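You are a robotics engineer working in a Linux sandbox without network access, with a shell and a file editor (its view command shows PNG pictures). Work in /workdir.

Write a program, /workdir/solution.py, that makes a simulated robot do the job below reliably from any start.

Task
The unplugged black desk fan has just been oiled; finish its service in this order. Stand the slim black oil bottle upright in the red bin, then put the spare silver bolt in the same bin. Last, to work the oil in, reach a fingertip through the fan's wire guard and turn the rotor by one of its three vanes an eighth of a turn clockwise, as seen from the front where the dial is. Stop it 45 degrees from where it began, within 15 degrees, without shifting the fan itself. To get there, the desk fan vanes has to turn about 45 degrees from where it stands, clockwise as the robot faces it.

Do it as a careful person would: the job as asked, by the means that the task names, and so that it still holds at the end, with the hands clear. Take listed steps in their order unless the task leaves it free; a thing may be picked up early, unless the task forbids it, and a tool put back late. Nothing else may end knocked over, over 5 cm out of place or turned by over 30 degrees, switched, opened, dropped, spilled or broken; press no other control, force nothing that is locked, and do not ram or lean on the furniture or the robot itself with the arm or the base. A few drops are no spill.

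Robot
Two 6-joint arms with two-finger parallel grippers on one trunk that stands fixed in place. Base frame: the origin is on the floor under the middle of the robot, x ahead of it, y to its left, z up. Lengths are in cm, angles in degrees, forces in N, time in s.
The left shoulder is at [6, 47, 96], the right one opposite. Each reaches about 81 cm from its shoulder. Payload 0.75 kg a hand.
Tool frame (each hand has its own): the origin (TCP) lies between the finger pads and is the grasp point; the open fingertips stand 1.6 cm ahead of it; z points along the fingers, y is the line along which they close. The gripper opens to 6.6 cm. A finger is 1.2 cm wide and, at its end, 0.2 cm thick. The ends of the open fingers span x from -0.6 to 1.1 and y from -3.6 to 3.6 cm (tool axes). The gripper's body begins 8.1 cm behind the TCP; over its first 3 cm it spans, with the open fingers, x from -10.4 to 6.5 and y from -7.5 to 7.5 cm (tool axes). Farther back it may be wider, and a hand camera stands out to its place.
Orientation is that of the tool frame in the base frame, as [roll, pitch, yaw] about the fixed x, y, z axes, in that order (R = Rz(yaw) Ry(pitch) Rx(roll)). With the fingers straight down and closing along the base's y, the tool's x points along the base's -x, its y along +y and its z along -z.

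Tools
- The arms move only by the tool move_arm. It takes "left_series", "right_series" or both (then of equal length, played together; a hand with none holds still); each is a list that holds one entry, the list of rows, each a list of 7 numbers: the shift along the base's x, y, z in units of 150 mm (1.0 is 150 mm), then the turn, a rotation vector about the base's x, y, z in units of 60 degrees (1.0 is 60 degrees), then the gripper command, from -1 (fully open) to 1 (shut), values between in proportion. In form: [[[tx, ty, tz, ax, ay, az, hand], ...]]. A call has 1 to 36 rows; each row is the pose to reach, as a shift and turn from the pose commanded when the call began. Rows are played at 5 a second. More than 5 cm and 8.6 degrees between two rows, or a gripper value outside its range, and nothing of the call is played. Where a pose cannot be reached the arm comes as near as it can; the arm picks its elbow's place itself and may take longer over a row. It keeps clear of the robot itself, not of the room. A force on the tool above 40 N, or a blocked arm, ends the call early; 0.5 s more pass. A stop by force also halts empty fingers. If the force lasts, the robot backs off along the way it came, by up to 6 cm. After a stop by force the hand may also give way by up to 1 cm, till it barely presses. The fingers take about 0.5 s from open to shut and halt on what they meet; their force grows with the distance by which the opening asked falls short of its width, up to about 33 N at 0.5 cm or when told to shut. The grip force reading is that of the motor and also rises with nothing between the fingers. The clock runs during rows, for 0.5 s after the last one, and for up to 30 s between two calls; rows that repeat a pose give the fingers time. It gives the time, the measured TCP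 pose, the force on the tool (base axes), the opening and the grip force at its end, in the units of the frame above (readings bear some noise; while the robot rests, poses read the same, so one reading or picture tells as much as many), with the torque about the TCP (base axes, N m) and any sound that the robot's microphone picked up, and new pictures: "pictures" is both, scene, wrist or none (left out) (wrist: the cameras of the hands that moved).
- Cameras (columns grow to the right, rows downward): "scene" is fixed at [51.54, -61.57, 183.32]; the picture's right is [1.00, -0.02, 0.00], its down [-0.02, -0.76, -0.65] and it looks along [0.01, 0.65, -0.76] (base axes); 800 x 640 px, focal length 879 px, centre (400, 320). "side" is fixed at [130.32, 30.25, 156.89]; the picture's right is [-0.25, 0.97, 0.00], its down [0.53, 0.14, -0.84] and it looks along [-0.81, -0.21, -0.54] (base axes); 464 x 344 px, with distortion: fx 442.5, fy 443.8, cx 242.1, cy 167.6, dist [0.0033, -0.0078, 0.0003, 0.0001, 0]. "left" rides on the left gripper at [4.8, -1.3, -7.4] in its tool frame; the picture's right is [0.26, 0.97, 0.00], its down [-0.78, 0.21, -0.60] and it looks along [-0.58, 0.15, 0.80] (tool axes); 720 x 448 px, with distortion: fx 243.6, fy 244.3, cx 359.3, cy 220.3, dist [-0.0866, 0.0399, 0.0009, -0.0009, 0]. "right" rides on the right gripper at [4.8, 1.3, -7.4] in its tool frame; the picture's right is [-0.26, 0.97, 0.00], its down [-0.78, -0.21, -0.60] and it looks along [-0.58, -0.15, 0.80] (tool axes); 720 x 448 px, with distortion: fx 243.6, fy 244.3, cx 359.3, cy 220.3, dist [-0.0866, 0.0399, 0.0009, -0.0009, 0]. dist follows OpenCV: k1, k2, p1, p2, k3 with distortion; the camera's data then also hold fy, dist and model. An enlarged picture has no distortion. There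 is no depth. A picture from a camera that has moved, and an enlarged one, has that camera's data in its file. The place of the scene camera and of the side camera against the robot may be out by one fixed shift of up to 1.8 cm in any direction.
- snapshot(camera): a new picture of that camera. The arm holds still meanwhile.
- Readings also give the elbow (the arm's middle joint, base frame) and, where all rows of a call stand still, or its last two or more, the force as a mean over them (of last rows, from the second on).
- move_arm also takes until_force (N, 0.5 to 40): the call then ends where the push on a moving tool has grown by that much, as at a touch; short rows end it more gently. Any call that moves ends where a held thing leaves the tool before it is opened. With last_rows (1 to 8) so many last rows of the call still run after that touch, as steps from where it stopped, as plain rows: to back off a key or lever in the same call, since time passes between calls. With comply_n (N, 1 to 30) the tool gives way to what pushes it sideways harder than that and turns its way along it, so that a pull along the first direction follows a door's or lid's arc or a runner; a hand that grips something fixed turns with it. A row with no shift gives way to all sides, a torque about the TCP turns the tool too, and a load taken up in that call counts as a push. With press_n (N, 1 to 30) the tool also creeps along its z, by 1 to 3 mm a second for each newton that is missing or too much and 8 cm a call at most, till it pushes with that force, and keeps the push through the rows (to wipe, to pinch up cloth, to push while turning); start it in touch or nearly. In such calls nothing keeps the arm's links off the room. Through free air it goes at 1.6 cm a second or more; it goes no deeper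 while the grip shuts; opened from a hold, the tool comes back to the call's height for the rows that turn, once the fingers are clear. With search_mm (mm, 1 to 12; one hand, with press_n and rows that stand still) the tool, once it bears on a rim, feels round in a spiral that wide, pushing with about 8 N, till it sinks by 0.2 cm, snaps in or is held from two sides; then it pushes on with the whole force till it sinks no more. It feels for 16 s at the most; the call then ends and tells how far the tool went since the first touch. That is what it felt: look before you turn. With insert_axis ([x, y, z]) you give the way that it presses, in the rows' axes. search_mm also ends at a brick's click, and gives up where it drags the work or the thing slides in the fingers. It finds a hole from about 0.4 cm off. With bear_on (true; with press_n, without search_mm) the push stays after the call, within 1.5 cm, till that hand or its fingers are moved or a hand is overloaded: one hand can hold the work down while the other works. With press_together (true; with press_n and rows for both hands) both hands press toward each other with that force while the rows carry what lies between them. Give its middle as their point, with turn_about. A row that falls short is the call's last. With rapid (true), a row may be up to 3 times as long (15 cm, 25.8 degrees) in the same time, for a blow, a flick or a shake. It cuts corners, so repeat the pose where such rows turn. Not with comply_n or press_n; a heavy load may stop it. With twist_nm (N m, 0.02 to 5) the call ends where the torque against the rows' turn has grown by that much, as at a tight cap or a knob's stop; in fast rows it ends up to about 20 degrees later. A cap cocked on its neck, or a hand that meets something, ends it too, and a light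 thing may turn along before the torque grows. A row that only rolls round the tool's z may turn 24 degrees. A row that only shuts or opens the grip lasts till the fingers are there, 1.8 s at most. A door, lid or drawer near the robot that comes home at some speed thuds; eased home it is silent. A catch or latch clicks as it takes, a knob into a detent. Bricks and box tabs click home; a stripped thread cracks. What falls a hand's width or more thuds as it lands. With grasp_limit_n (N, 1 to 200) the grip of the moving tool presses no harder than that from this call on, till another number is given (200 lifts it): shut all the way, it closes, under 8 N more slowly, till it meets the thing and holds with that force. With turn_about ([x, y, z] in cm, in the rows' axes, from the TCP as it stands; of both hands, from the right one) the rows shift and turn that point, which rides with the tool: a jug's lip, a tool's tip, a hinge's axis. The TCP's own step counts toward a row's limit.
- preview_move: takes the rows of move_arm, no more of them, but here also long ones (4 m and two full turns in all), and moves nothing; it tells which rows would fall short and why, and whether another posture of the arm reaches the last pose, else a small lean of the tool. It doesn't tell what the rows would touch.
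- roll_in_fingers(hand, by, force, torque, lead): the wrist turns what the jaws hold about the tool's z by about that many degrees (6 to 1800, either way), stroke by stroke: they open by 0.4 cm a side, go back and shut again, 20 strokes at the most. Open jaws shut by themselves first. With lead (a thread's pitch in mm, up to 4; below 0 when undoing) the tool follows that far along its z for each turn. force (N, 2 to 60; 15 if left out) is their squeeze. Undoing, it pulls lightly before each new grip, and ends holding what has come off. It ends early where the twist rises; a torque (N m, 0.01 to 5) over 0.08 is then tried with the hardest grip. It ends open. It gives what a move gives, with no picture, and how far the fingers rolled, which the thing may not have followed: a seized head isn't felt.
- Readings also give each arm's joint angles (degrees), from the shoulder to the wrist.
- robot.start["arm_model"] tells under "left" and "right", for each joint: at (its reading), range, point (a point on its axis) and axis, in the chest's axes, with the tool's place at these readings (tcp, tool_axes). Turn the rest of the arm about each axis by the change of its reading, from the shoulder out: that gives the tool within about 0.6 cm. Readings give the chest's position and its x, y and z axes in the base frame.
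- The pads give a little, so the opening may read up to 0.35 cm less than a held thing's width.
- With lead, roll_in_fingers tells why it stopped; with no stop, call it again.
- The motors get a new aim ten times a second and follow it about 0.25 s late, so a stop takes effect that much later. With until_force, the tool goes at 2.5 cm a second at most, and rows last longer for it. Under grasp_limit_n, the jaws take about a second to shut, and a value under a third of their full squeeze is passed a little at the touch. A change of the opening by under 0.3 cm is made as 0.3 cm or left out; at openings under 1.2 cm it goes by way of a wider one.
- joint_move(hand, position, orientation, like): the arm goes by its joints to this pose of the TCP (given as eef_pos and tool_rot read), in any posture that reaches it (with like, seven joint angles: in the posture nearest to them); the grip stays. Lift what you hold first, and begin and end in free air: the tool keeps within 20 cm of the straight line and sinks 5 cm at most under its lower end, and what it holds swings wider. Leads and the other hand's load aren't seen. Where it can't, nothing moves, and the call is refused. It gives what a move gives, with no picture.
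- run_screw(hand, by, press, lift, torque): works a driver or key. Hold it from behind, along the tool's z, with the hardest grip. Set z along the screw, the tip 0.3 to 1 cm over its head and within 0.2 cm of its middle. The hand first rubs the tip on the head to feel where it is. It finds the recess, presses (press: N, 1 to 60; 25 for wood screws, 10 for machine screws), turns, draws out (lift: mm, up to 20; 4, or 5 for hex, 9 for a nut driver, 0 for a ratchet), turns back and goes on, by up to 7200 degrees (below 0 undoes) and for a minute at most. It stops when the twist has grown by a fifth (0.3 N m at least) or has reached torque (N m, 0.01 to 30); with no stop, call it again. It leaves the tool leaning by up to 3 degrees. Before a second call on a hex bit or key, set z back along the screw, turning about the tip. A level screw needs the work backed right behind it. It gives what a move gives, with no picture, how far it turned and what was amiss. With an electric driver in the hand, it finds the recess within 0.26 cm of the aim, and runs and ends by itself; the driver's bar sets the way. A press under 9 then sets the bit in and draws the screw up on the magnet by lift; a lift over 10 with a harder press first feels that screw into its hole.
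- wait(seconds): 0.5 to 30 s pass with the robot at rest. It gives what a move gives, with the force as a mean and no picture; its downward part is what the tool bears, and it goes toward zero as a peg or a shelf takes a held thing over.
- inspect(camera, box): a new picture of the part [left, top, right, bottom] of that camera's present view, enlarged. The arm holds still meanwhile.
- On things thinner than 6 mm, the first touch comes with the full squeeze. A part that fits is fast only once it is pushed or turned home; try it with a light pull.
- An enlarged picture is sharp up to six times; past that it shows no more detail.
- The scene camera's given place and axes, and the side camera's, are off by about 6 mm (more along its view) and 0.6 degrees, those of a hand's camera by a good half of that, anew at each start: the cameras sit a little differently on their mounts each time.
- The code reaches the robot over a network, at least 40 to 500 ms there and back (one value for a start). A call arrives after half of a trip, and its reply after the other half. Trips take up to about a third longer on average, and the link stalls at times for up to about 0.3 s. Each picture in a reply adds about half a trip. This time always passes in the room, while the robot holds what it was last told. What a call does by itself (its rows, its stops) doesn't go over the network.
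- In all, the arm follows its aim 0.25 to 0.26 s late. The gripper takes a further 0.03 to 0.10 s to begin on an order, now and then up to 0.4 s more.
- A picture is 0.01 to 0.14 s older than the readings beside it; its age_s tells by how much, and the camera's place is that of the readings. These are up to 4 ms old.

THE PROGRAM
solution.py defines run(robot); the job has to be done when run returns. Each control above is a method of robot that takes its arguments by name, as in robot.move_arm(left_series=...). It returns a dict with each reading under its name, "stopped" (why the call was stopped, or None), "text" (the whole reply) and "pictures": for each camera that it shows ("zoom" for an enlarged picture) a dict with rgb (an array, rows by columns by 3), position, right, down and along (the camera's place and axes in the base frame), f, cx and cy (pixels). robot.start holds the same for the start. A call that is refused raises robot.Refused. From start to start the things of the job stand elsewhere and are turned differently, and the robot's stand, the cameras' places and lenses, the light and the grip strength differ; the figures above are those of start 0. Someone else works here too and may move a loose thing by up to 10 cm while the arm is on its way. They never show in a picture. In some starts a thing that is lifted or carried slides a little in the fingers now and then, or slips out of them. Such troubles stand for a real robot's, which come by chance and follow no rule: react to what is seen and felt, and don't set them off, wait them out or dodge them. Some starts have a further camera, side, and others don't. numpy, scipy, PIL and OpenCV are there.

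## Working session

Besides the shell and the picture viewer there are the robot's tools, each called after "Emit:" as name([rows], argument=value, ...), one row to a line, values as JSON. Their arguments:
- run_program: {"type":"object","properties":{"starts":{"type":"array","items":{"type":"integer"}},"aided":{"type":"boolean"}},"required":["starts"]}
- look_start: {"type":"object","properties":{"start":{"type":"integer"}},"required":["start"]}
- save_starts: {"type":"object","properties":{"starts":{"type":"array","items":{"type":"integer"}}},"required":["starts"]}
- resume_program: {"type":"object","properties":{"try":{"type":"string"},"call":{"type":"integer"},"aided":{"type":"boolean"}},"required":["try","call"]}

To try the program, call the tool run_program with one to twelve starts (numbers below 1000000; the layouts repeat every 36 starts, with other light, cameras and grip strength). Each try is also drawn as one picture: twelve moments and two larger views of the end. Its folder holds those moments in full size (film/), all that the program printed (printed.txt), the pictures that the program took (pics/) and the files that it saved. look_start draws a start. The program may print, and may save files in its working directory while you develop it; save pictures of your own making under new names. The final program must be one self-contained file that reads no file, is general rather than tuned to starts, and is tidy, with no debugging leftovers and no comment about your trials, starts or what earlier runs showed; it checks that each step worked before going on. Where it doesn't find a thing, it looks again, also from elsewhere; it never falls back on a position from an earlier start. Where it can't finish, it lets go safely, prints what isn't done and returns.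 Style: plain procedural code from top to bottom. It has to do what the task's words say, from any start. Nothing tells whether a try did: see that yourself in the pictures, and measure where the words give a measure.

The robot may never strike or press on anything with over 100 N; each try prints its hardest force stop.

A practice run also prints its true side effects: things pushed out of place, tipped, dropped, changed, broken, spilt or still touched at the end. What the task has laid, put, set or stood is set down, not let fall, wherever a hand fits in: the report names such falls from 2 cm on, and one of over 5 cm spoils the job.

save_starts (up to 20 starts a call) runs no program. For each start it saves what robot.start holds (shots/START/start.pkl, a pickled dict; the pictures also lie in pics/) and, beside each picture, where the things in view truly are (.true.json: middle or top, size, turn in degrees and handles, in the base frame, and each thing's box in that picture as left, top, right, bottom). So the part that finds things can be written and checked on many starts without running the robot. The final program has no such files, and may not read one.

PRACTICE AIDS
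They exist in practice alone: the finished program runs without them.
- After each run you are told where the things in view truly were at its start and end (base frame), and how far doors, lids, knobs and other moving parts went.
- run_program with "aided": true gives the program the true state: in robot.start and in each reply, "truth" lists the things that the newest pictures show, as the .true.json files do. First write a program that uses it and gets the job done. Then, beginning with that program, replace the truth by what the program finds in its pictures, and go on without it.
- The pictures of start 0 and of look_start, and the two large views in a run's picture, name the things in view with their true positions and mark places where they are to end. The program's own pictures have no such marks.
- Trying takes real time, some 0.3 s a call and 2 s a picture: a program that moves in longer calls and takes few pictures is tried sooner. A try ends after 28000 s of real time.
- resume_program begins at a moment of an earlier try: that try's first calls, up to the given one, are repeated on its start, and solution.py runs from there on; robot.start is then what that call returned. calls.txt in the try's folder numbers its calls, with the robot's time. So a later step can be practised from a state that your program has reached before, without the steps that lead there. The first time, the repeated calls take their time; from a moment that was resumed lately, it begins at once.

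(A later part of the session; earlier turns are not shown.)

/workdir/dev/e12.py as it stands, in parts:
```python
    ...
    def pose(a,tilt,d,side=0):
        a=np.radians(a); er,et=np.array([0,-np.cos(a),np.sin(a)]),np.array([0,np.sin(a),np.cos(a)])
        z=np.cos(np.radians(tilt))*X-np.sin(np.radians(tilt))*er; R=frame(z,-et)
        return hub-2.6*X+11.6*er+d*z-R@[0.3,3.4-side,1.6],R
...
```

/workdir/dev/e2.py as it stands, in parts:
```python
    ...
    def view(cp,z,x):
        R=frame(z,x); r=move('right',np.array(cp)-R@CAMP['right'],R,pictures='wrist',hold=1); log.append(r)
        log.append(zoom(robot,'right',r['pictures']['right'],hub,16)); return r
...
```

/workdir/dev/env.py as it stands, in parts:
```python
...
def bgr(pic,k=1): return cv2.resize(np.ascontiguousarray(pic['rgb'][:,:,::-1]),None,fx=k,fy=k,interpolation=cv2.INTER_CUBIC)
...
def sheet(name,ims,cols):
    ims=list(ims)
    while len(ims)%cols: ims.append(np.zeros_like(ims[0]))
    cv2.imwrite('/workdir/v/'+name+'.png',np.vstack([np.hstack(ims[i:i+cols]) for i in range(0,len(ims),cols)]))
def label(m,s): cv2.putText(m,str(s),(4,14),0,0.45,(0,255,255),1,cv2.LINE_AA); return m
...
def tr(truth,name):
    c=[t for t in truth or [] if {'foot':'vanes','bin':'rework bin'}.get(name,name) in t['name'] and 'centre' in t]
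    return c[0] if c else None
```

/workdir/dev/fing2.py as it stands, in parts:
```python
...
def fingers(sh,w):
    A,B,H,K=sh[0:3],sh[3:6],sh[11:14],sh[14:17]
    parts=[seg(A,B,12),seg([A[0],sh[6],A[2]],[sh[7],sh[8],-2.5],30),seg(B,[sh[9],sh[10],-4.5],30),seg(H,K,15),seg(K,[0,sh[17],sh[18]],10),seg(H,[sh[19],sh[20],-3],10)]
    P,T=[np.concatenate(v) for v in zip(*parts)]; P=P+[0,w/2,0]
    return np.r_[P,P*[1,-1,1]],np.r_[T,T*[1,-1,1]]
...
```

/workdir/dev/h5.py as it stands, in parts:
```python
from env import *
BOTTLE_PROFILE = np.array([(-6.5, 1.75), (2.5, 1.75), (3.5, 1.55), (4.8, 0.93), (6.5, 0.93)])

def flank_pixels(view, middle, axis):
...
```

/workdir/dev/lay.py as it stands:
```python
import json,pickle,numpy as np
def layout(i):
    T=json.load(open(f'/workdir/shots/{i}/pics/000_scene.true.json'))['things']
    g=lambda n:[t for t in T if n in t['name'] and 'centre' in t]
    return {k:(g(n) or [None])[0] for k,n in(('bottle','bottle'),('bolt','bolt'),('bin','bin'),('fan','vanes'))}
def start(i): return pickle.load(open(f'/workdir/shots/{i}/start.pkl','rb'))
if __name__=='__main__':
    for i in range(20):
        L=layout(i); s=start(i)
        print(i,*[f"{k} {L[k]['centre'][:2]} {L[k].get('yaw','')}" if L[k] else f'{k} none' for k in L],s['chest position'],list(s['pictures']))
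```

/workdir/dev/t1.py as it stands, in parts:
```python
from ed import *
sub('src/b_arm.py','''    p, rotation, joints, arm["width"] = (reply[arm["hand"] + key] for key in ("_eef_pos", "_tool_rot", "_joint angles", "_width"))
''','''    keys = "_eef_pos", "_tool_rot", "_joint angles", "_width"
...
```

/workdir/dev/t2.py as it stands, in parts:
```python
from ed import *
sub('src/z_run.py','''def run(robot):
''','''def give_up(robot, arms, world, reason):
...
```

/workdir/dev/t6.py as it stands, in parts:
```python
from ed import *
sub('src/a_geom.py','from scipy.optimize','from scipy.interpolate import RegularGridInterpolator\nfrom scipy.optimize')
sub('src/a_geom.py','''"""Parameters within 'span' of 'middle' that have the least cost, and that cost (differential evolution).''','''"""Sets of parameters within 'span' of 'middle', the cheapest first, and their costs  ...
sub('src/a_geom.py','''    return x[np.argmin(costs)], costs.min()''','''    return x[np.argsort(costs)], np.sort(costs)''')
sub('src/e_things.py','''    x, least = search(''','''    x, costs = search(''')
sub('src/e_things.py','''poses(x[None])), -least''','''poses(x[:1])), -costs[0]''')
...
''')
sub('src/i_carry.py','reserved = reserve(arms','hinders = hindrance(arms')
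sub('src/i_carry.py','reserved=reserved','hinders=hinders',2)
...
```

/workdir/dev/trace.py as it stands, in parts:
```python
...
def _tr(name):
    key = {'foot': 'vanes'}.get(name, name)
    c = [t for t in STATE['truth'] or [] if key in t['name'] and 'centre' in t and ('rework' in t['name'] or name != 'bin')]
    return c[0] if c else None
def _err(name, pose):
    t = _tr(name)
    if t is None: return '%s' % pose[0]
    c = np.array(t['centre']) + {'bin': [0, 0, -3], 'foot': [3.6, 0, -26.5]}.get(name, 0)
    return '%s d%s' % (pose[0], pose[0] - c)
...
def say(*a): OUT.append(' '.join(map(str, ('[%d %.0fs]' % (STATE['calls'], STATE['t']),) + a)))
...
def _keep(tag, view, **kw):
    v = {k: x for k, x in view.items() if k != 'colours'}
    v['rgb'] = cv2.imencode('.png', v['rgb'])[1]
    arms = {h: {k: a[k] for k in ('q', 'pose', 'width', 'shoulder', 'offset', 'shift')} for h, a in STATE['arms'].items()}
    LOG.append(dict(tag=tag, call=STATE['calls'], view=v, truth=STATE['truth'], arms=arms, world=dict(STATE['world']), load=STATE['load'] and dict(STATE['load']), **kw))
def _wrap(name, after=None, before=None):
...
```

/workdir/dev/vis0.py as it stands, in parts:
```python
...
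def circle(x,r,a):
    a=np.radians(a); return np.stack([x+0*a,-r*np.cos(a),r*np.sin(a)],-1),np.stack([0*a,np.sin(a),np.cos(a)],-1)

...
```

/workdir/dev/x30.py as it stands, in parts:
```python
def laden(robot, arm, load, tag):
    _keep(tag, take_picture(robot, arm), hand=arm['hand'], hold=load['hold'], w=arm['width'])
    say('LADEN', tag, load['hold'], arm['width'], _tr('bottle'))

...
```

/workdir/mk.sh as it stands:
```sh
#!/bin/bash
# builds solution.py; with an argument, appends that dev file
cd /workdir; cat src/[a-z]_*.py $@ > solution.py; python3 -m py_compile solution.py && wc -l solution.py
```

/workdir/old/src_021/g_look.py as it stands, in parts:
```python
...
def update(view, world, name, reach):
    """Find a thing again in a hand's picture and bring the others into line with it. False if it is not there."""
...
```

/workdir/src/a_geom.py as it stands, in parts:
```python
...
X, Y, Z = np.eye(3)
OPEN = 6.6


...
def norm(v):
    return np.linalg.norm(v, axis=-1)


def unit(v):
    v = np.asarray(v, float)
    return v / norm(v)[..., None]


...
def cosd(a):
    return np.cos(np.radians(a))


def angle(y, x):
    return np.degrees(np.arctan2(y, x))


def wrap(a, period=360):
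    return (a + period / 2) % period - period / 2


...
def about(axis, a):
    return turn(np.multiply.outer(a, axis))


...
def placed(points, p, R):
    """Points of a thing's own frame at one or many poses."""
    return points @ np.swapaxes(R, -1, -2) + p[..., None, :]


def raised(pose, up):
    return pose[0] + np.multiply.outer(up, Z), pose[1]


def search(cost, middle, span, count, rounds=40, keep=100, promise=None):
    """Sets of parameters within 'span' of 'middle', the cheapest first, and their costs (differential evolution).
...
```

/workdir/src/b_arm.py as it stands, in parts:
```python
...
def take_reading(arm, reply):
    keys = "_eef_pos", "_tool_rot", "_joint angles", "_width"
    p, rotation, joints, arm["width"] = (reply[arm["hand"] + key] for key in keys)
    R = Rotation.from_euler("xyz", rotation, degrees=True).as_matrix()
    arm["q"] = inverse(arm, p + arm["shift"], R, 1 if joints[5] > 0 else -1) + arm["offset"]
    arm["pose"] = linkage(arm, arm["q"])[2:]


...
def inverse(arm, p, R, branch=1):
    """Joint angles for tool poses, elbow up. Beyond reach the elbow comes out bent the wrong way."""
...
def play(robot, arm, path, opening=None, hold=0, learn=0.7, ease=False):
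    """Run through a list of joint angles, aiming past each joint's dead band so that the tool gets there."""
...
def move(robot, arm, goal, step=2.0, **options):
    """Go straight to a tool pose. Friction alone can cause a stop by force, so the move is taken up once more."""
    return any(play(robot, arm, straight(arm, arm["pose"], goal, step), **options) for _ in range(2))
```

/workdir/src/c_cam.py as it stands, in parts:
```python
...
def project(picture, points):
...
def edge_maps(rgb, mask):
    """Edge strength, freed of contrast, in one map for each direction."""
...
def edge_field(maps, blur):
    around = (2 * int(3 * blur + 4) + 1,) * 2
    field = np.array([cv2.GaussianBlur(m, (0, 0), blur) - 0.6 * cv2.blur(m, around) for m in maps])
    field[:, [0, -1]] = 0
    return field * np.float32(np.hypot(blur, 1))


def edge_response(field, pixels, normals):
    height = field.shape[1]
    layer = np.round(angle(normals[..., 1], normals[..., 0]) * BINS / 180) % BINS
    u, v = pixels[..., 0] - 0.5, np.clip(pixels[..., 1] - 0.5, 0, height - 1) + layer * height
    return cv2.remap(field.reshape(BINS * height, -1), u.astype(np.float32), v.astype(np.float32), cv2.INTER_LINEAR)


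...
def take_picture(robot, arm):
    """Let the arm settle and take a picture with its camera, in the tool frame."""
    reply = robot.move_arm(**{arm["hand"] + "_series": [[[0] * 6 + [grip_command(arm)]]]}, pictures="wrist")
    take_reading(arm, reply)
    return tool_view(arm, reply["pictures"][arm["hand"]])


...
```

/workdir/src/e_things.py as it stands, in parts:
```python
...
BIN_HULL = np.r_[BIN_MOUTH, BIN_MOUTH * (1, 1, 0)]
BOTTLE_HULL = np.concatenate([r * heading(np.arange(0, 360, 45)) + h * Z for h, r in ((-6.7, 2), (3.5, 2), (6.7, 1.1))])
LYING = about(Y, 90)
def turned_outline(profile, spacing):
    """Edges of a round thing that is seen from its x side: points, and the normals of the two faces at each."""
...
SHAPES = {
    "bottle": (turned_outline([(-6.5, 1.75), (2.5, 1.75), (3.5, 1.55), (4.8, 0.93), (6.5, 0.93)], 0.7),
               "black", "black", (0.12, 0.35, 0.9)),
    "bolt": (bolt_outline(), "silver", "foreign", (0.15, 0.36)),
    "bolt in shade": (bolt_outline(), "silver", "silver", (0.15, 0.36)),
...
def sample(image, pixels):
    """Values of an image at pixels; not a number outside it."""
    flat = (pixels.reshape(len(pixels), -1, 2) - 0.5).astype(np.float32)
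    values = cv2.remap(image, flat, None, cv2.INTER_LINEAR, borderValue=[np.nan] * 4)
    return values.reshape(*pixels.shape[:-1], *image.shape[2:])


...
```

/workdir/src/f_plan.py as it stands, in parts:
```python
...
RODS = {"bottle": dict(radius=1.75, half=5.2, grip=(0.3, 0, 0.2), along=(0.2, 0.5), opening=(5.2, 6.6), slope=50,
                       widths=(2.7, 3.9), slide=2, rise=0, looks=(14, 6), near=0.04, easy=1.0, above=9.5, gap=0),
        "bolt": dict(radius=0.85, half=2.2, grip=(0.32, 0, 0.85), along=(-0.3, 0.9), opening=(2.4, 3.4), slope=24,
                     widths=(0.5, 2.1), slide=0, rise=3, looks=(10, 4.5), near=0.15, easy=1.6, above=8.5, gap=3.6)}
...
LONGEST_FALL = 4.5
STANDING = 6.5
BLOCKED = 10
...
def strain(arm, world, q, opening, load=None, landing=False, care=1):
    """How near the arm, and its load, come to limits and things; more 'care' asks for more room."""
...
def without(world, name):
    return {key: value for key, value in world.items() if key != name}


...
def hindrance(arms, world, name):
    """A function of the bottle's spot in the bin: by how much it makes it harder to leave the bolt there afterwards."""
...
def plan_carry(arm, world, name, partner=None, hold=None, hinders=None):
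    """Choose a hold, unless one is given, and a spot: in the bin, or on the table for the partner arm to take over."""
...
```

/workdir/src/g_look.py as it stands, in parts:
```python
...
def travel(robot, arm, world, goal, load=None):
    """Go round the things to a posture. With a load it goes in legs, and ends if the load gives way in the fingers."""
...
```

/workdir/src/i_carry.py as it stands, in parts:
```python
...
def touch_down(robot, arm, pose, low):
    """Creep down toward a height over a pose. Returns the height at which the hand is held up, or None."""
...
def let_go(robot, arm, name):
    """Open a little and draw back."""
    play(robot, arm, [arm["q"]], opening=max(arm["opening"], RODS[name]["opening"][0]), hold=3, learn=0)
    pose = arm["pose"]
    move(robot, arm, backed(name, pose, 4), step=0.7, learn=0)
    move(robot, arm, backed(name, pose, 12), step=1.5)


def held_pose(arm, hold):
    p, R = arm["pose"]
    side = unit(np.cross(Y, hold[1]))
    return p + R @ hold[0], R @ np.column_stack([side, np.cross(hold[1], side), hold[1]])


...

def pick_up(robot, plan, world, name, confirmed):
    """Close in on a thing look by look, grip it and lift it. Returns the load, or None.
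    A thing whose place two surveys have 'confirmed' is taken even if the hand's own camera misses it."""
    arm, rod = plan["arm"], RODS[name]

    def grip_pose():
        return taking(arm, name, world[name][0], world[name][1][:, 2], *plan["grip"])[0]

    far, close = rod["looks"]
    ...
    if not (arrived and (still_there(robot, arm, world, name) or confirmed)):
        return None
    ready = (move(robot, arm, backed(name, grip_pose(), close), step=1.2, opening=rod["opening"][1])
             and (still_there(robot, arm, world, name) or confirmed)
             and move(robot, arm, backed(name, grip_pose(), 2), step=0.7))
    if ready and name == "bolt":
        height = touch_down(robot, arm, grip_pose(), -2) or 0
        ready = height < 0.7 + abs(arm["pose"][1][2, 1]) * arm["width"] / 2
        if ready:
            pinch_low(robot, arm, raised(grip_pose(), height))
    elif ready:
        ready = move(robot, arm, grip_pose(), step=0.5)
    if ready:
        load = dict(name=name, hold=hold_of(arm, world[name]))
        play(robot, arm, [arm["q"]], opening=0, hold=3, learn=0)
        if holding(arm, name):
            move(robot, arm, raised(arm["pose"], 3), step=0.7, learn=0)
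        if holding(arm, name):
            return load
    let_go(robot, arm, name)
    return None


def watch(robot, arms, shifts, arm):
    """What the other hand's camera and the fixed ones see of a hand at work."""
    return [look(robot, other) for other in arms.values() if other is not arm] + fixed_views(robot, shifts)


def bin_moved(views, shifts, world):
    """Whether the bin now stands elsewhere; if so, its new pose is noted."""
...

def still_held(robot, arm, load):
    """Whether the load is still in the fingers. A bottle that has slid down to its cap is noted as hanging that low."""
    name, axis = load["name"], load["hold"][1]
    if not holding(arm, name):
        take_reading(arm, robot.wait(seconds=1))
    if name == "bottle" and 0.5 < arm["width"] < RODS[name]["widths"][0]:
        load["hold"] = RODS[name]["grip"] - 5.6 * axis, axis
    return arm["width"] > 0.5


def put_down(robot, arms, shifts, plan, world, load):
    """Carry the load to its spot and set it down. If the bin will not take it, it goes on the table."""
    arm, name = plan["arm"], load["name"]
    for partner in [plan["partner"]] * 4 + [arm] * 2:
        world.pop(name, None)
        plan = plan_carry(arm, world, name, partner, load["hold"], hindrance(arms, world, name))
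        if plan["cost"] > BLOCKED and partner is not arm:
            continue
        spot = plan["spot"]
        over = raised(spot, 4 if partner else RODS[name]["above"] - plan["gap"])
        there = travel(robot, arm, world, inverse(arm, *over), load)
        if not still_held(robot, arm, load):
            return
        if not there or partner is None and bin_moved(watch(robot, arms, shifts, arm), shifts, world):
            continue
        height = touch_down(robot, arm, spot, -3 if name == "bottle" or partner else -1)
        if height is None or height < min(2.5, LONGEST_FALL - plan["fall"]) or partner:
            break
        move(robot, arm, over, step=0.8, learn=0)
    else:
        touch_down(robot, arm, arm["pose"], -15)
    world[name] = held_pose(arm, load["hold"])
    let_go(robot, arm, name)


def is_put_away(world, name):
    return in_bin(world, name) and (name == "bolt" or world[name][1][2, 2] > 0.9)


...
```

```bash
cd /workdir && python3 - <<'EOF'
import re
p='src/e_things.py'; s=open(p).read()
s=s.replace('''BOTTLE_HULL = np''','''BOTTLE_PROFILE = np.array([(-6.5, 1.75), (2.5, 1.75), (3.5, 1.55), (4.8, 0.93), (6.5, 0.93)])
BOTTLE_HULL = np''',1)
s=s.replace('''    "bottle": (turned_outline([(-6.5, 1.75), (2.5, 1.75), (3.5, 1.55), (4.8, 0.93), (6.5, 0.93)], 0.7),
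               "black", "black", (0.12, 0.35, 0.9)),
''','''    "bottle": (turned_outline(BOTTLE_PROFILE, 0.7), "black", "black", (0.12, 0.35, 0.9)),
''',1)
open(p,'w').write(s)

open('src/h_xhold.py','w').write('''# ---------------------------------------------------------------- the hold on a thing

def holding(arm, name):
    low, high = RODS[name]["widths"]
    return low < arm["width"] < high


def held_pose(arm, hold):
    p, R = arm["pose"]
    side = unit(np.cross(Y, hold[1]))
    return p + R @ hold[0], R @ np.column_stack([side, np.cross(hold[1], side), hold[1]])


def hold_of(arm, pose):
    """The hold on a thing at a pose, once the fingers have centred it."""
    p, R = arm["pose"]
    return R.T @ (pose[0] - p) * [1, 0, 1], unit(R.T @ pose[1][:, 2] * [1, 0, 1])


def flank_pixels(view, middle, axis):
    """The bottle's two flanks in the picture of the hand that holds it, for many holds."""
    h = np.linspace(-STANDING, STANDING, 40)
    r = np.interp(h, *BOTTLE_PROFILE.T)
    height = ((view["position"] - middle) * axis).sum(-1, keepdims=True)
    toward = view["position"] - middle - height * axis
    front = np.clip((r + np.gradient(r, h) * (height - h)) / norm(toward)[:, None], -1, 1)
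    frame = np.stack([unit(toward), unit(np.cross(axis, toward)), axis], -1)
    flanks = [np.stack([r * front, side * r * np.sqrt(1 - front ** 2), h + 0 * height], -1) for side in (-1, 1)]
    return project(view, placed(np.array(flanks), middle, frame))


def see_hold(view, hold, pattern, swing, slides, shifts):
    """The hold on the bottle that its outline and its pattern of black and label show, and the pattern seen there.
    From the given hold it may have swung between the pads, slid along its axis and shifted across it."""
    maps = edge_maps(view["rgb"], view["free"])
    field = edge_field(maps, 3) + edge_field(maps, 1.5)
    grey = cv2.GaussianBlur(view["rgb"].max(2).astype(np.float32), (0, 0), 2)
    dark = np.clip(3.5 - 8 * grey / np.float32(np.percentile(grey, 85)), -1, 1) * view["free"]
    low, high = np.transpose([(-swing, swing), slides, shifts, (-0.2, 0.2), (-0.03, 0.03)])
    grip = np.array(RODS["bottle"]["grip"])

    def holds(x):
        R = about(Y, x[:, 0])
        axis = R @ hold[1]
        middle = grip + R @ (hold[0] - grip) - x[:, [1]] * axis + x[:, [2]] * np.cross(Y, axis)
        return middle + x[:, [3]] * Y, axis + x[:, [4]] * Y

    def darkness(pixels):
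        across = (pixels[1] - pixels[0])[:, :, None] * np.c_[np.linspace(0.05, 0.95, 10)]
        return np.nan_to_num(sample(dark, pixels[0][:, :, None] + across))

    def cost(x):
        pixels = flank_pixels(view, *holds(x))
        normals = unit(np.gradient(pixels, axis=2) + 1e-9)[..., ::-1] * [-1, 1]
        a, b = (edge_response(field, *flank) for flank in zip(pixels, normals))
        support = (a + b + np.minimum(a, b)).mean(1) + 4 * (pattern * darkness(pixels)).mean((1, 2))
        return 0.8 * ((x / (high - low)) ** 2).sum(1) - support

    best = search(cost, (low + high) / 2, (high - low) / 2, 3000, 50)[0][:1]
    return tuple(v[0] for v in holds(best * [1, 1, 1, 0, 0])), darkness(flank_pixels(view, *holds(best)))


def has_slid(robot, arm, load):
    """Whether the load has left the fingers, or the bottle has slid or swung in them; its new hold is then noted."""
    if not holding(arm, load["name"]):
        take_reading(arm, robot.wait(seconds=1))
    if load["name"] == "bolt" or arm["width"] < EMPTY:
        return arm["width"] < EMPTY
    view, (middle, axis) = take_picture(robot, arm), load["hold"]
    reach = np.array((-1.5, 4) if holding(arm, "bottle") else (3, 6.8)) - (RODS["bottle"]["grip"] - middle) @ axis
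    hold, _ = see_hold(view, load["hold"], load["pattern"], 35, reach, (-0.5, 0.5))
    slid = hold[1] @ axis < cosd(5) or norm(hold[0] - middle) > 1.2
    if slid:
        load["hold"] = hold
    return slid


''')
p='src/b_arm.py'
p='src/a_geom.py'; s=open(p).read()
s=s.replace('OPEN = 6.6\n','OPEN, EMPTY = 6.6, 0.5  # The widest opening, and the one below which the fingers hold nothing.\n',1)
open(p,'w').write(s)
p='src/z_run.py'; s=open(p).read()
s=s.replace('arm["width"] > 0.5','arm["width"] > EMPTY'); open(p,'w').write(s)

p='src/i_carry.py'; s=open(p).read()
def cut(s,name):
    return re.sub(r'def %s\(.*?\n\n\n'%name,'',s,1,flags=re.S)
for n in('holding','held_pose','hold_of','still_held'): s=cut(s,n)
s=s.replace('''    if ready:
        load = dict(name=name, hold=hold_of(arm, world[name]))
        play(robot, arm, [arm["q"]], opening=0, hold=3, learn=0)
        if holding(arm, name):
            move(robot, arm, raised(arm["pose"], 3), step=0.7, learn=0)
        if holding(arm, name):
            return load
    let_go(robot, arm, name)
    return None
''','''    load = grip_and_lift(robot, arm, name, world[name]) if ready else None
    if load is None:
        let_go(robot, arm, name)
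    return load
''',1)
s=s.replace('''def pick_up(''','''def grip_and_lift(robot, arm, name, pose):
    """Shut the fingers on a thing at a pose and lift it clear of the table. Returns the load, or None."""
    load = dict(name=name, hold=hold_of(arm, pose))
    play(robot, arm, [arm["q"]], opening=0, hold=3, learn=0)
    if not holding(arm, name):
        return None
    if name == "bottle":
        load["hold"], load["pattern"] = see_hold(take_picture(robot, arm), load["hold"], 0, 3, (-0.5, 0.5), (-1.2, 1))
    for _ in range(2):
        move(robot, arm, raised(arm["pose"], 3), step=0.7, learn=0)
        if not has_slid(robot, arm, load):
            break
    return load if arm["width"] > EMPTY else None


def pick_up(''',1)
old=s[s.index('def put_down('):s.index('def is_put_away')]
new='''def put_down(robot, arms, shifts, plan, world, load):
    """Carry the load to its spot and set it down, planning anew whenever it slides in the fingers.
    If the bin will not take it, it goes on the table."""
    arm, name = plan["arm"], load["name"]
    for partner in [plan["partner"]] * 6 + [arm] * 3:
        if arm["width"] < EMPTY:
            break
        plan = plan_carry(arm, world, name, partner, load["hold"], hindrance(arms, world, name))
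        if plan["cost"] > BLOCKED and partner is not arm:
            continue
        spot = plan["spot"]
        over = raised(spot, 4 if partner else RODS[name]["above"] - plan["gap"])
        there = travel(robot, arm, world, inverse(arm, *over), load)
        if has_slid(robot, arm, load) or not there:
            continue
        if partner is None and bin_moved(watch(robot, arms, shifts, arm), shifts, world):
            continue
'''
print(old)
open(p,'w').write(s)
EOF
```

```text
def put_down(robot, arms, shifts, plan, world, load):
    """Carry the load to its spot and set it down. If the bin will not take it, it goes on the table."""
    arm, name = plan["arm"], load["name"]
    for partner in [plan["partner"]] * 4 + [arm] * 2:
        world.pop(name, None)
        plan = plan_carry(arm, world, name, partner, load["hold"], hindrance(arms, world, name))
        if plan["cost"] > BLOCKED and partner is not arm:
            continue
        spot = plan["spot"]
        over = raised(spot, 4 if partner else RODS[name]["above"] - plan["gap"])
        there = travel(robot, arm, world, inverse(arm, *over), load)
        if not still_held(robot, arm, load):
            return
        if not there or partner is None and bin_moved(watch(robot, arms, shifts, arm), shifts, world):
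            continue
        height = touch_down(robot, arm, spot, -3 if name == "bottle" or partner else -1)
        if height is None or height < min(2.5, LONGEST_FALL - plan["fall"]) or partner:
            break
        move(robot, arm, over, step=0.8, learn=0)
    else:
        touch_down(robot, arm, arm["pose"], -15)
    world[name] = held_pose(arm, load["hold"])
    let_go(robot, arm, name)


<stdin>:98: DeprecationWarning: 'count' is passed as positional argument
```

```bash
cd /workdir && python3 - <<'EOF'
p='src/i_carry.py'; s=open(p).read()
old=s[s.index('def put_down('):s.index('def is_put_away')]
new='''def put_down(robot, arms, shifts, plan, world, load):
    """Carry the load to its spot and set it down, planning anew whenever it slides in the fingers.
    If the bin will not take it, it goes on the table."""
    arm, name = plan["arm"], load["name"]
    for partner in [plan["partner"]] * 6 + [arm] * 3:
        world.pop(name, None)
        if arm["width"] < EMPTY:
            return
        plan = plan_carry(arm, world, name, partner, load["hold"], hindrance(arms, world, name))
        if plan["cost"] > BLOCKED and partner is not arm:
            continue
        spot = plan["spot"]
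        over = raised(spot, 4 if partner else RODS[name]["above"] - plan["gap"])
        there = travel(robot, arm, world, inverse(arm, *over), load)
        if has_slid(robot, arm, load) or not there:
            continue
        if partner is None and bin_moved(watch(robot, arms, shifts, arm), shifts, world):
            continue
        height = touch_down(robot, arm, spot, -3 if name == "bottle" or partner else -1) or 0
        askew = name == "bottle" and has_slid(robot, arm, load) and held_pose(arm, load["hold"])[1][2, 2] < cosd(7)
        if not askew and (partner or height < min(2.5, LONGEST_FALL - plan["fall"])):
            break
        move(robot, arm, over, step=0.8, learn=0)
    else:
        touch_down(robot, arm, arm["pose"], -15)
    world[name] = held_pose(arm, load["hold"])
    let_go(robot, arm, name)


'''
open(p,'w').write(s.replace(old,new))
EOF
cat > dev/h6.py <<'EOF'
from env import *
def ax(h): return angle(h[1][2],h[1][0])
G=np.array(RODS['bottle']['grip'])
def al(h): return (G-h[0])@h[1]
S=pickle.load(open('/tmp/laden.pkl','rb')); ims=[]
for s in (35,71,32,34,13,14,26):
    E=[e for e in S if e['s']==s]; ref=[e for e in E if e['tag']=='lifted'][-1]
    h,pat=see_hold(ref['view'],ref['hold'],0,3,(-.5,.5),(-1.2,1))
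    print(s,'ref w',ref['w'],ref['hand'],'ax %.0f'%ax(h),'t %.1f s %.1f'%(ax(h)-ax(ref['hold']),al(h)-al(ref['hold'])),h[0]-ref['hold'][0])
    for e in E:
        if e is ref: continue
        g,_=see_hold(e['view'],h,pat,35,np.array((-1.5,4) if e['w']>2.7 else (3,6.8))-al(h),(-.5,.5))
        p,R=e['arms'][e['hand']]['pose']; T=tr(e['truth'],'bottle')
        print('  ',e['tag'][:4],e['hand'][0],'w%.2f'%e['w'],'geo t%5.1f s%4.1f'%(wrap(ax(e['hold'])-ax(h)),al(e['hold'])-al(h)),'| fit t%5.1f s%4.1f d %.1f'%(wrap(ax(g)-ax(h)),al(g)-al(h),norm(g[0]-h[0])),'tilt %.0f true %s'%(np.degrees(np.arccos((R@g[1])[2])),T['tilt']),'dz %.1f'%((p+R@g[0])[2]-T['centre'][2]))
EOF
cd dev && python3 h6.py
```

```text
35 ref w 2.98 left ax -150 t -0.4 s 0.2 [ 0.56  0.   -0.56]
   lift l w2.42 geo t  2.1 s 2.6 | fit t  6.6 s 2.2 d 2.4 tilt 4 true 1 dz 0.2
   tilt l w2.42 geo t  2.1 s 2.6 | fit t 27.5 s 2.4 d 2.8 tilt 42 true 17 dz 0.9
   tilt l w2.42 geo t  2.1 s 2.6 | fit t  9.5 s 2.3 d 2.4 tilt 5 true 12 dz -0.2
   over l w2.92 geo t  0.4 s-0.2 | fit t -1.0 s-0.1 d 0.2 tilt 1 true 4 dz 0.3
   down l w2.92 geo t  0.4 s-0.2 | fit t -3.5 s-0.1 d 0.3 tilt 2 true 4 dz 0.3
71 ref w 3.17 left ax -147 t -0.0 s 0.2 [ 0.33  0.   -0.15]
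   lift l w3.10 geo t -2.6 s 2.4 | fit t -6.7 s-0.5 d 0.5 tilt 5 true 0 dz 2.8
   tilt l w3.10 geo t -2.6 s 2.4 | fit t -7.5 s 2.4 d 2.3 tilt 12 true 17 dz -0.1
   tilt l w3.10 geo t -2.6 s 2.4 | fit t -6.9 s 2.1 d 2.0 tilt 17 true 12 dz 0.3
   over l w3.17 geo t  0.0 s-0.2 | fit t  0.9 s 0.1 d 0.1 tilt 1 true 1 dz -0.3
   down l w3.17 geo t  0.0 s-0.2 | fit t -5.1 s-0.1 d 0.2 tilt 4 true 0 dz -0.0
32 ref w 3.3 right ax -132 t -0.8 s 0.3 [0.22 0.   0.15]
   lift r w3.08 geo t -0.3 s 3.2 | fit t  0.6 s 3.3 d 3.3 tilt 0 true 1 dz 0.0
   tilt r w3.08 geo t -0.3 s 3.2 | fit t -0.6 s 2.0 d 2.0 tilt 17 true 17 dz 1.3
   tilt r w3.08 geo t -0.3 s 3.2 | fit t  0.5 s 3.2 d 3.2 tilt 12 true 12 dz 0.0
   over r w3.30 geo t  0.8 s-0.3 | fit t  1.5 s 0.1 d 0.2 tilt 0 true 1 dz -0.5
   down r w3.28 geo t  0.8 s-0.3 | fit t -4.0 s-0.2 d 0.2 tilt 3 true 1 dz -0.2
34 ref w 3.04 right ax -164 t -0.8 s 0.2 [ 0.23  0.   -0.19]
   lift r w3.19 geo t  2.1 s 3.1 | fit t  2.3 s 3.0 d 3.1 tilt 0 true 2 dz 0.1
   tilt r w3.19 geo t  2.1 s 3.1 | fit t  1.0 s 2.9 d 2.9 tilt 16 true 19 dz 0.3
   tilt r w3.19 geo t  2.1 s 3.1 | fit t  2.6 s 3.6 d 3.6 tilt 11 true 9 dz -0.5
   over r w3.04 geo t  0.8 s-0.2 | fit t  0.3 s 0.1 d 0.1 tilt 0 true 1 dz -0.3
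   down r w3.04 geo t  0.8 s-0.2 | fit t  0.2 s 0.1 d 0.1 tilt 0 true 1 dz -0.2
13 ref w 3.26 left ax -145 t 0.9 s 0.1 [ 0.17  0.   -0.09]
   lift r w3.32 geo t  4.1 s 3.0 | fit t  9.4 s 3.1 d 3.2 tilt 5 true 0 dz -0.1
   tilt r w3.32 geo t  4.1 s 3.0 | fit t  6.0 s 3.0 d 3.0 tilt 19 true 17 dz -0.0
   tilt r w3.32 geo t  4.1 s 3.0 | fit t  8.6 s 3.1 d 3.1 tilt 8 true 12 dz -0.1
   over l w3.26 geo t -0.9 s-0.1 | fit t -1.5 s-0.0 d 0.2 tilt 1 true 0 dz 0.0
   down l w3.26 geo t -0.9 s-0.1 | fit t -4.7 s-0.0 d 0.0 tilt 2 true 1 dz 0.0
14 ref w 3.27 left ax -155 t -0.7 s -0.0 [-0.03  0.   -0.02]
   lift l w3.29 geo t  1.0 s 2.5 | fit t  0.8 s 2.7 d 2.7 tilt 1 true 1 dz -0.2
   tilt l w3.29 geo t  1.0 s 2.5 | fit t -1.5 s 2.6 d 2.6 tilt 15 true 18 dz -0.1
   tilt l w3.29 geo t  1.0 s 2.5 | fit t  0.4 s 2.6 d 2.6 tilt 13 true 13 dz -0.2
   over l w3.27 geo t  0.7 s 0.0 | fit t -0.3 s 0.0 d 0.0 tilt 0 true 1 dz -0.1
   down l w3.27 geo t  0.7 s 0.0 | fit t 34.0 s 1.2 d 1.5 tilt 35 true 1 dz -0.6
26 ref w 3.32 right ax -130 t -0.0 s 0.3 [0.11 0.   0.36]
   lift r w3.29 geo t -8.0 s 2.9 | fit t -4.5 s 3.2 d 3.2 tilt 3 true 2 dz -0.2
   tilt r w3.29 geo t -8.0 s 2.9 | fit t -5.4 s 3.3 d 3.3 tilt 19 true 17 dz -0.2
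   tilt r w3.29 geo t -8.0 s 2.9 | fit t -4.2 s 3.3 d 3.3 tilt 9 true 13 dz -0.5
   over r w3.32 geo t  0.0 s-0.3 | fit t -0.2 s 0.0 d 0.0 tilt 1 true 1 dz -0.4
   down r w3.29 geo t  0.0 s-0.3 | fit t -2.5 s-0.2 d 0.2 tilt 1 true 0 dz -0.3
```

```bash
cd /workdir/dev && cat > h7.py <<'EOF'
from env import *
G=np.array(RODS['bottle']['grip'])
def al(h): return (G-h[0])@h[1]
S=pickle.load(open('/tmp/laden.pkl','rb')); ims=[]
for s in (35,71,32,34,13,14,26):
    E=[e for e in S if e['s']==s]; ref=[e for e in E if e['tag']=='lifted'][-1]
    h,pat=see_hold(ref['view'],ref['hold'],0,3,(-.5,.5),(-1.2,1))
    for e in E:
        if e['tag']!='down' and not(s==35 and e is E[1]): continue
        g,_=see_hold(e['view'],h,pat,35,np.array((-1.5,4) if e['w']>2.7 else (3,6.8))-al(h),(-.5,.5))
        m=bgr(e['view'])
        for u in flank_pixels(e['view'],g[0][None],g[1][None]).reshape(-1,2): cv2.circle(m,tuple(int(v) for v in u),2,(0,255,255),-1)
        ims.append(label(m[:400,160:560],'%d %s'%(s,e['tag'])))
sheet('h2',ims,4)
EOF
python3 h7.py
```

```text
(no output)
```

View /workdir/v/h2.png

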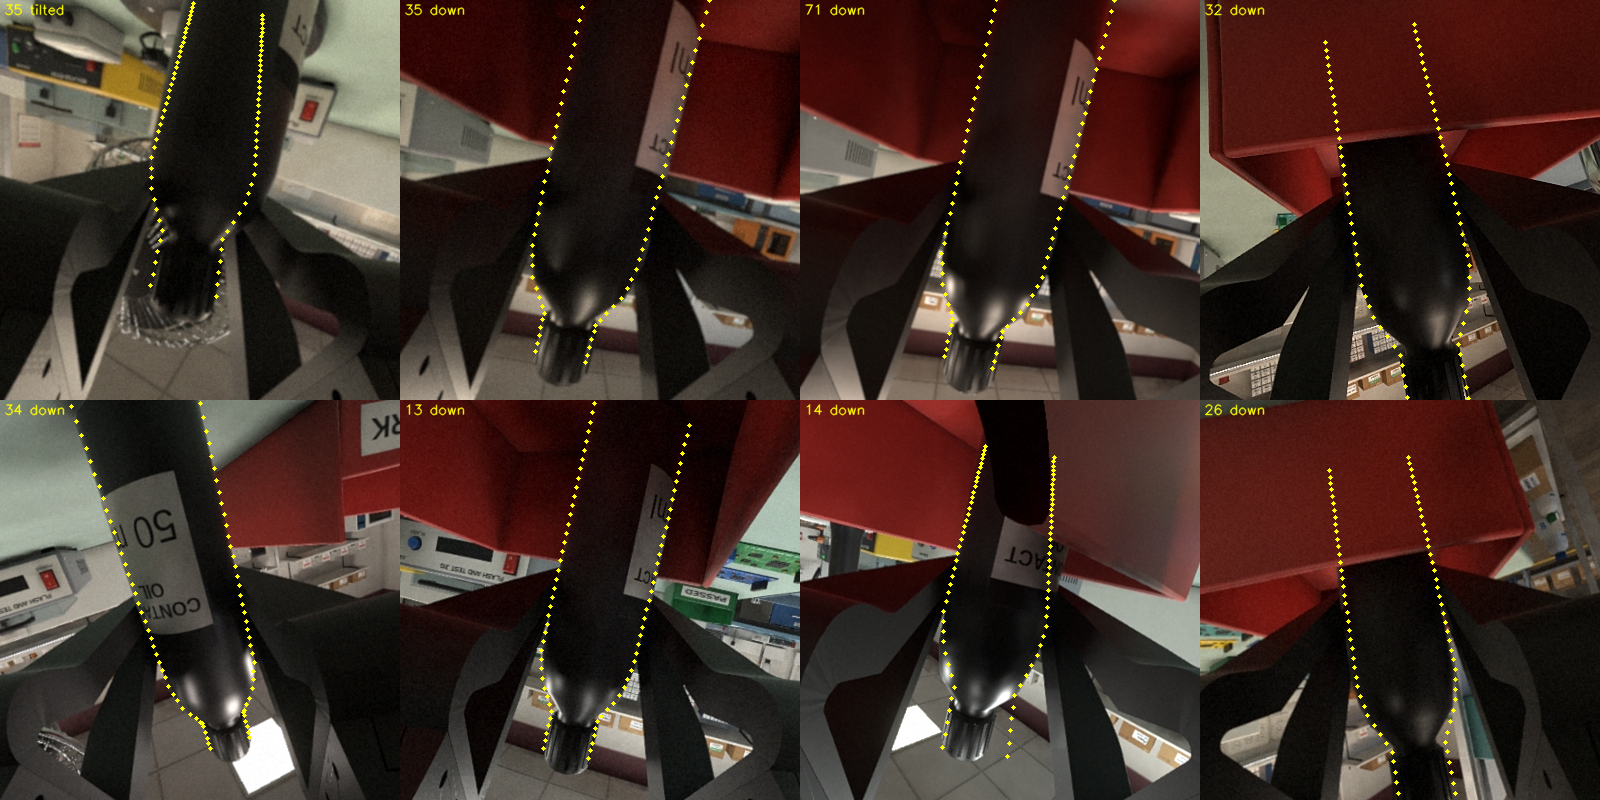

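```bash
cd /workdir && for f in runs/0{24,27,29,31,32}_start*/trace.txt; do awk -v f=$(dirname $f | sed 's/runs\///') '/PICK bottle/{b=1} /PICK bolt/{b=0} /PUT/{b=0} b&&/ touch/{printf "%s:%s ", f, $4}' $f; done | sed 's/_start/_/g' | fold -w 200
```

```text
024_1:0.09 024_13:-0.04 024_2:-0.1 024_3:0.14 024_4:1.59 024_4:-0.02 024_6:0.09 024_6:-0.0 024_7:0.13 024_8:0.1 027_120:0.11 027_158:None 027_158:4.49 027_158:4.49 027_158:0.71 027_195:0.02 027_232:-0
.13 027_269:0.22 027_269:0.06 027_306:-0.17 027_324:0.03 027_365:0.01 027_406:-0.1 027_406:0.12 027_45:0.01 027_45:0.01 027_451:-0.06 027_451:0.04 027_83:0.08 029_123:0.0 029_123:-0.02 029_158:-0.0 02
9_158:-0.09 029_160:-0.1 029_194:-0.19 029_197:0.06 029_197:0.09 029_234:-0.1 029_264:0.09 029_269:0.14 029_269:1.38 029_299:0.07 029_299:0.04 029_306:-0.21 029_360:-0.03 029_81:-0.01 029_81:0.01 031_
21:0.06 031_21:0.17 032_21:0.03 032_44:-0.03 032_49:-0.05 032_50:-0.03 032_56:0.02 032_57:0.01 032_57:-0.15 032_62:-0.02 032_65:0.0 
```

```bash
cd /workdir && python3 - <<'EOF'
p='src/i_carry.py'; s=open(p).read()
old=s[s.index('        askew = name'):s.index('        move(robot, arm, over, step=0.8')]
new='''        seated = partner or height < min(2.5, LONGEST_FALL - plan["fall"])
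        if seated and (name == "bolt" or height < 0.6):
            break
        if seated:  # The bottle has slid by that much, and may have swung as well: lift it and look again.
            load["hold"] = load["hold"][0] - height * load["hold"][1], load["hold"][1]
'''
open(p,'w').write(s.replace(old,new))
p='src/h_xhold.py'; s=open(p).read()
old=s[s.index('    reach = np.array((-1.5'):s.index('    slid = hold[1]')]
new='''    reach = np.array((-2, 4) if holding(arm, "bottle") else (3, 6.8)) - (RODS["bottle"]["grip"] - middle) @ axis
    hold, _ = see_hold(view, load["hold"], load["pattern"], 35, np.maximum(reach, (-0.5, 0.5)), (-0.5, 0.5))
'''
open(p,'w').write(s.replace(old,new))
EOF
cat >> dev/trace.py <<'EOF'


def _al(h): return (RODS['bottle']['grip'] - h[0]) @ h[1]
def _seen(r, pre, view, hold, pattern, swing, *a):
    h = r[0]; arm = STATE['holder']; T = _tr('bottle') or {}; p, R = arm['pose']
    _keep('hold', view, hand=arm['hand'], hold=hold, fit=h, first=swing < 5, w=arm['width'])
    say(' hold', 'first' if swing < 5 else 'later', 'w %.2f ax %.0f turn %.1f along %.1f->%.1f d %.1f tilt %.0f true' % (arm['width'], angle(hold[1][2], hold[1][0]), wrap(angle(h[1][2], h[1][0]) - angle(hold[1][2], hold[1][0])), _al(hold), _al(h), norm(h[0] - hold[0]), np.degrees(np.arccos((R @ h[1])[2]))), T.get('tilt'), _err('bottle', (p + R @ h[0],)))
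_wrap('see_hold', _seen)
_wrap('take_picture', before=lambda robot, arm: STATE.update(holder=arm))
EOF
cat > dev/x31.py <<'EOF'


# dev harness: after the reference picture, re-grip the standing bottle higher and turned, without telling the program
_rng = np.random.default_rng(int(time.time()))
def _shift_grip(robot, arm, load):
    pose = arm['pose']; g = pose[0] + pose[1] @ RODS['bottle']['grip']
    axis = pose[1] @ load['hold'][1]
    for _ in range(30):
        t, s = _rng.choice([-1, 1]) * _rng.uniform(9, 24), _rng.uniform(1, 2.7)
        R = pose[1] @ about(Y, t); goal = g + s * axis - R @ RODS['bottle']['grip'], R
        if strain(arm, without(STATE['world'], 'bottle'), inverse(arm, *goal), 5, landing=True) < 3: break
    else: return
    say('INDUCE turn %.0f slide %.1f' % (t, s))
    play(robot, arm, [arm['q']], opening=5.5, hold=3, learn=0)
    move(robot, arm, goal, step=0.7)
    play(robot, arm, [arm['q']], opening=0, hold=3, learn=0)
_sh = see_hold
def see_hold(view, hold, pattern, swing, *a):
    r = _sh(view, hold, pattern, swing, *a)
    if swing < 5 and STATE.get('induced', 0) < 2:
        STATE['induced'] = STATE.get('induced', 0) + 1
        _shift_grip(STATE['robot'], STATE['holder'], dict(hold=r[0]))
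    return r
_wrap('grip_and_lift', before=lambda robot, *a: STATE.update(robot=robot))
_cp = choose_plan
def choose_plan(arms, world, name, tried):
    if name == 'bolt': raise SystemError('bottle done')
    return _cp(arms, world, name, tried)
EOF
./mk.sh dev/trace.py dev/x31.py && awk 'length>120' src/*.py | wc -l; cat dev/fake.py | head -40
```

```text
1531 solution.py
0
"""a fake robot that replays nothing but checks the flow for crashes: ideal kinematics, the start's pictures"""
import sys,os,time; sys.path.insert(0,'/workdir'); sys.path.insert(0,'/workdir/dev'); os.chdir('/tmp')
import lay, solution as S, numpy as np
from scipy.spatial.transform import Rotation as Ro
class R:
    class Refused(Exception): pass
    def __init__(s,i):
        s.start=lay.start(i); s.pose={h:[np.array(s.start[h+'_eef_pos']),Ro.from_euler('xyz',s.start[h+'_tool_rot'],degrees=True)] for h in('left','right')}; s.w=dict(left=6.6,right=6.6); s.held=3.4
    def reply(s,cams=()):
        r=dict(stopped=None,text='',pictures={c:s.start['pictures'][c] for c in cams})
        for h,(p,o) in s.pose.items(): r.update({h+'_eef_pos':list(p),h+'_tool_rot':list(o.as_euler('xyz',degrees=True)),h+'_width':s.w[h],h+'_joint angles':[0,0,0,0,0,90,0],h+'_wrist_force':[0,0,0]})
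        return r
    def move_arm(s,pictures=None,**k):
        (key,(rows,)),=k.items(); h=key[:-7]; rows=np.array(rows,float); assert len(rows)<=36
        a=np.r_[np.zeros((1,7)),rows]; assert np.linalg.norm(np.diff(a[:,:3],axis=0),axis=1).max()*15<=5
        s.pose[h]=[s.pose[h][0]+15*rows[-1,:3],Ro.from_rotvec(60*rows[-1,3:6],degrees=True)*s.pose[h][1]]; s.w[h]=(1-rows[-1,6])*3.3 or s.held
        return s.reply([h] if pictures else [])
    def snapshot(s,camera): return s.reply([camera])
r=R(int(sys.argv[1])); import p1
W={n:p1.tpose(int(sys.argv[1]),n) for n in('bottle','bolt','bin','foot')}
_e=S.explain_sights; S.explain_sights=lambda s:0*S.ERROR_SIZES+.3
_l=S.locate
def locate(v,w,sh):
    _l(v[-1:],w,sh) if not w else 0
    return {n:S.on_table(n,w.get(n,W[n])) for n in W}
S.locate=locate; _r=S.refit
def refit(v,w,n,*a): _r(v,w,n,a[0],200); r.held=3.4 if n=='bottle' else .8 if n=='bolt' else r.held; return w[n],.5
S.refit=refit; S.fit_guard=lambda v,f,*a:(f,.5); V=[0,0,-45]; S.vane_angle=lambda *a:(V.pop(1),.5)
_f=S.find; S.find=lambda v,w,n,last=None:(_f(v[-1:],w,n,last),last)[1]
S.run(r); print(open('trace.txt').read()[-3500:])
```

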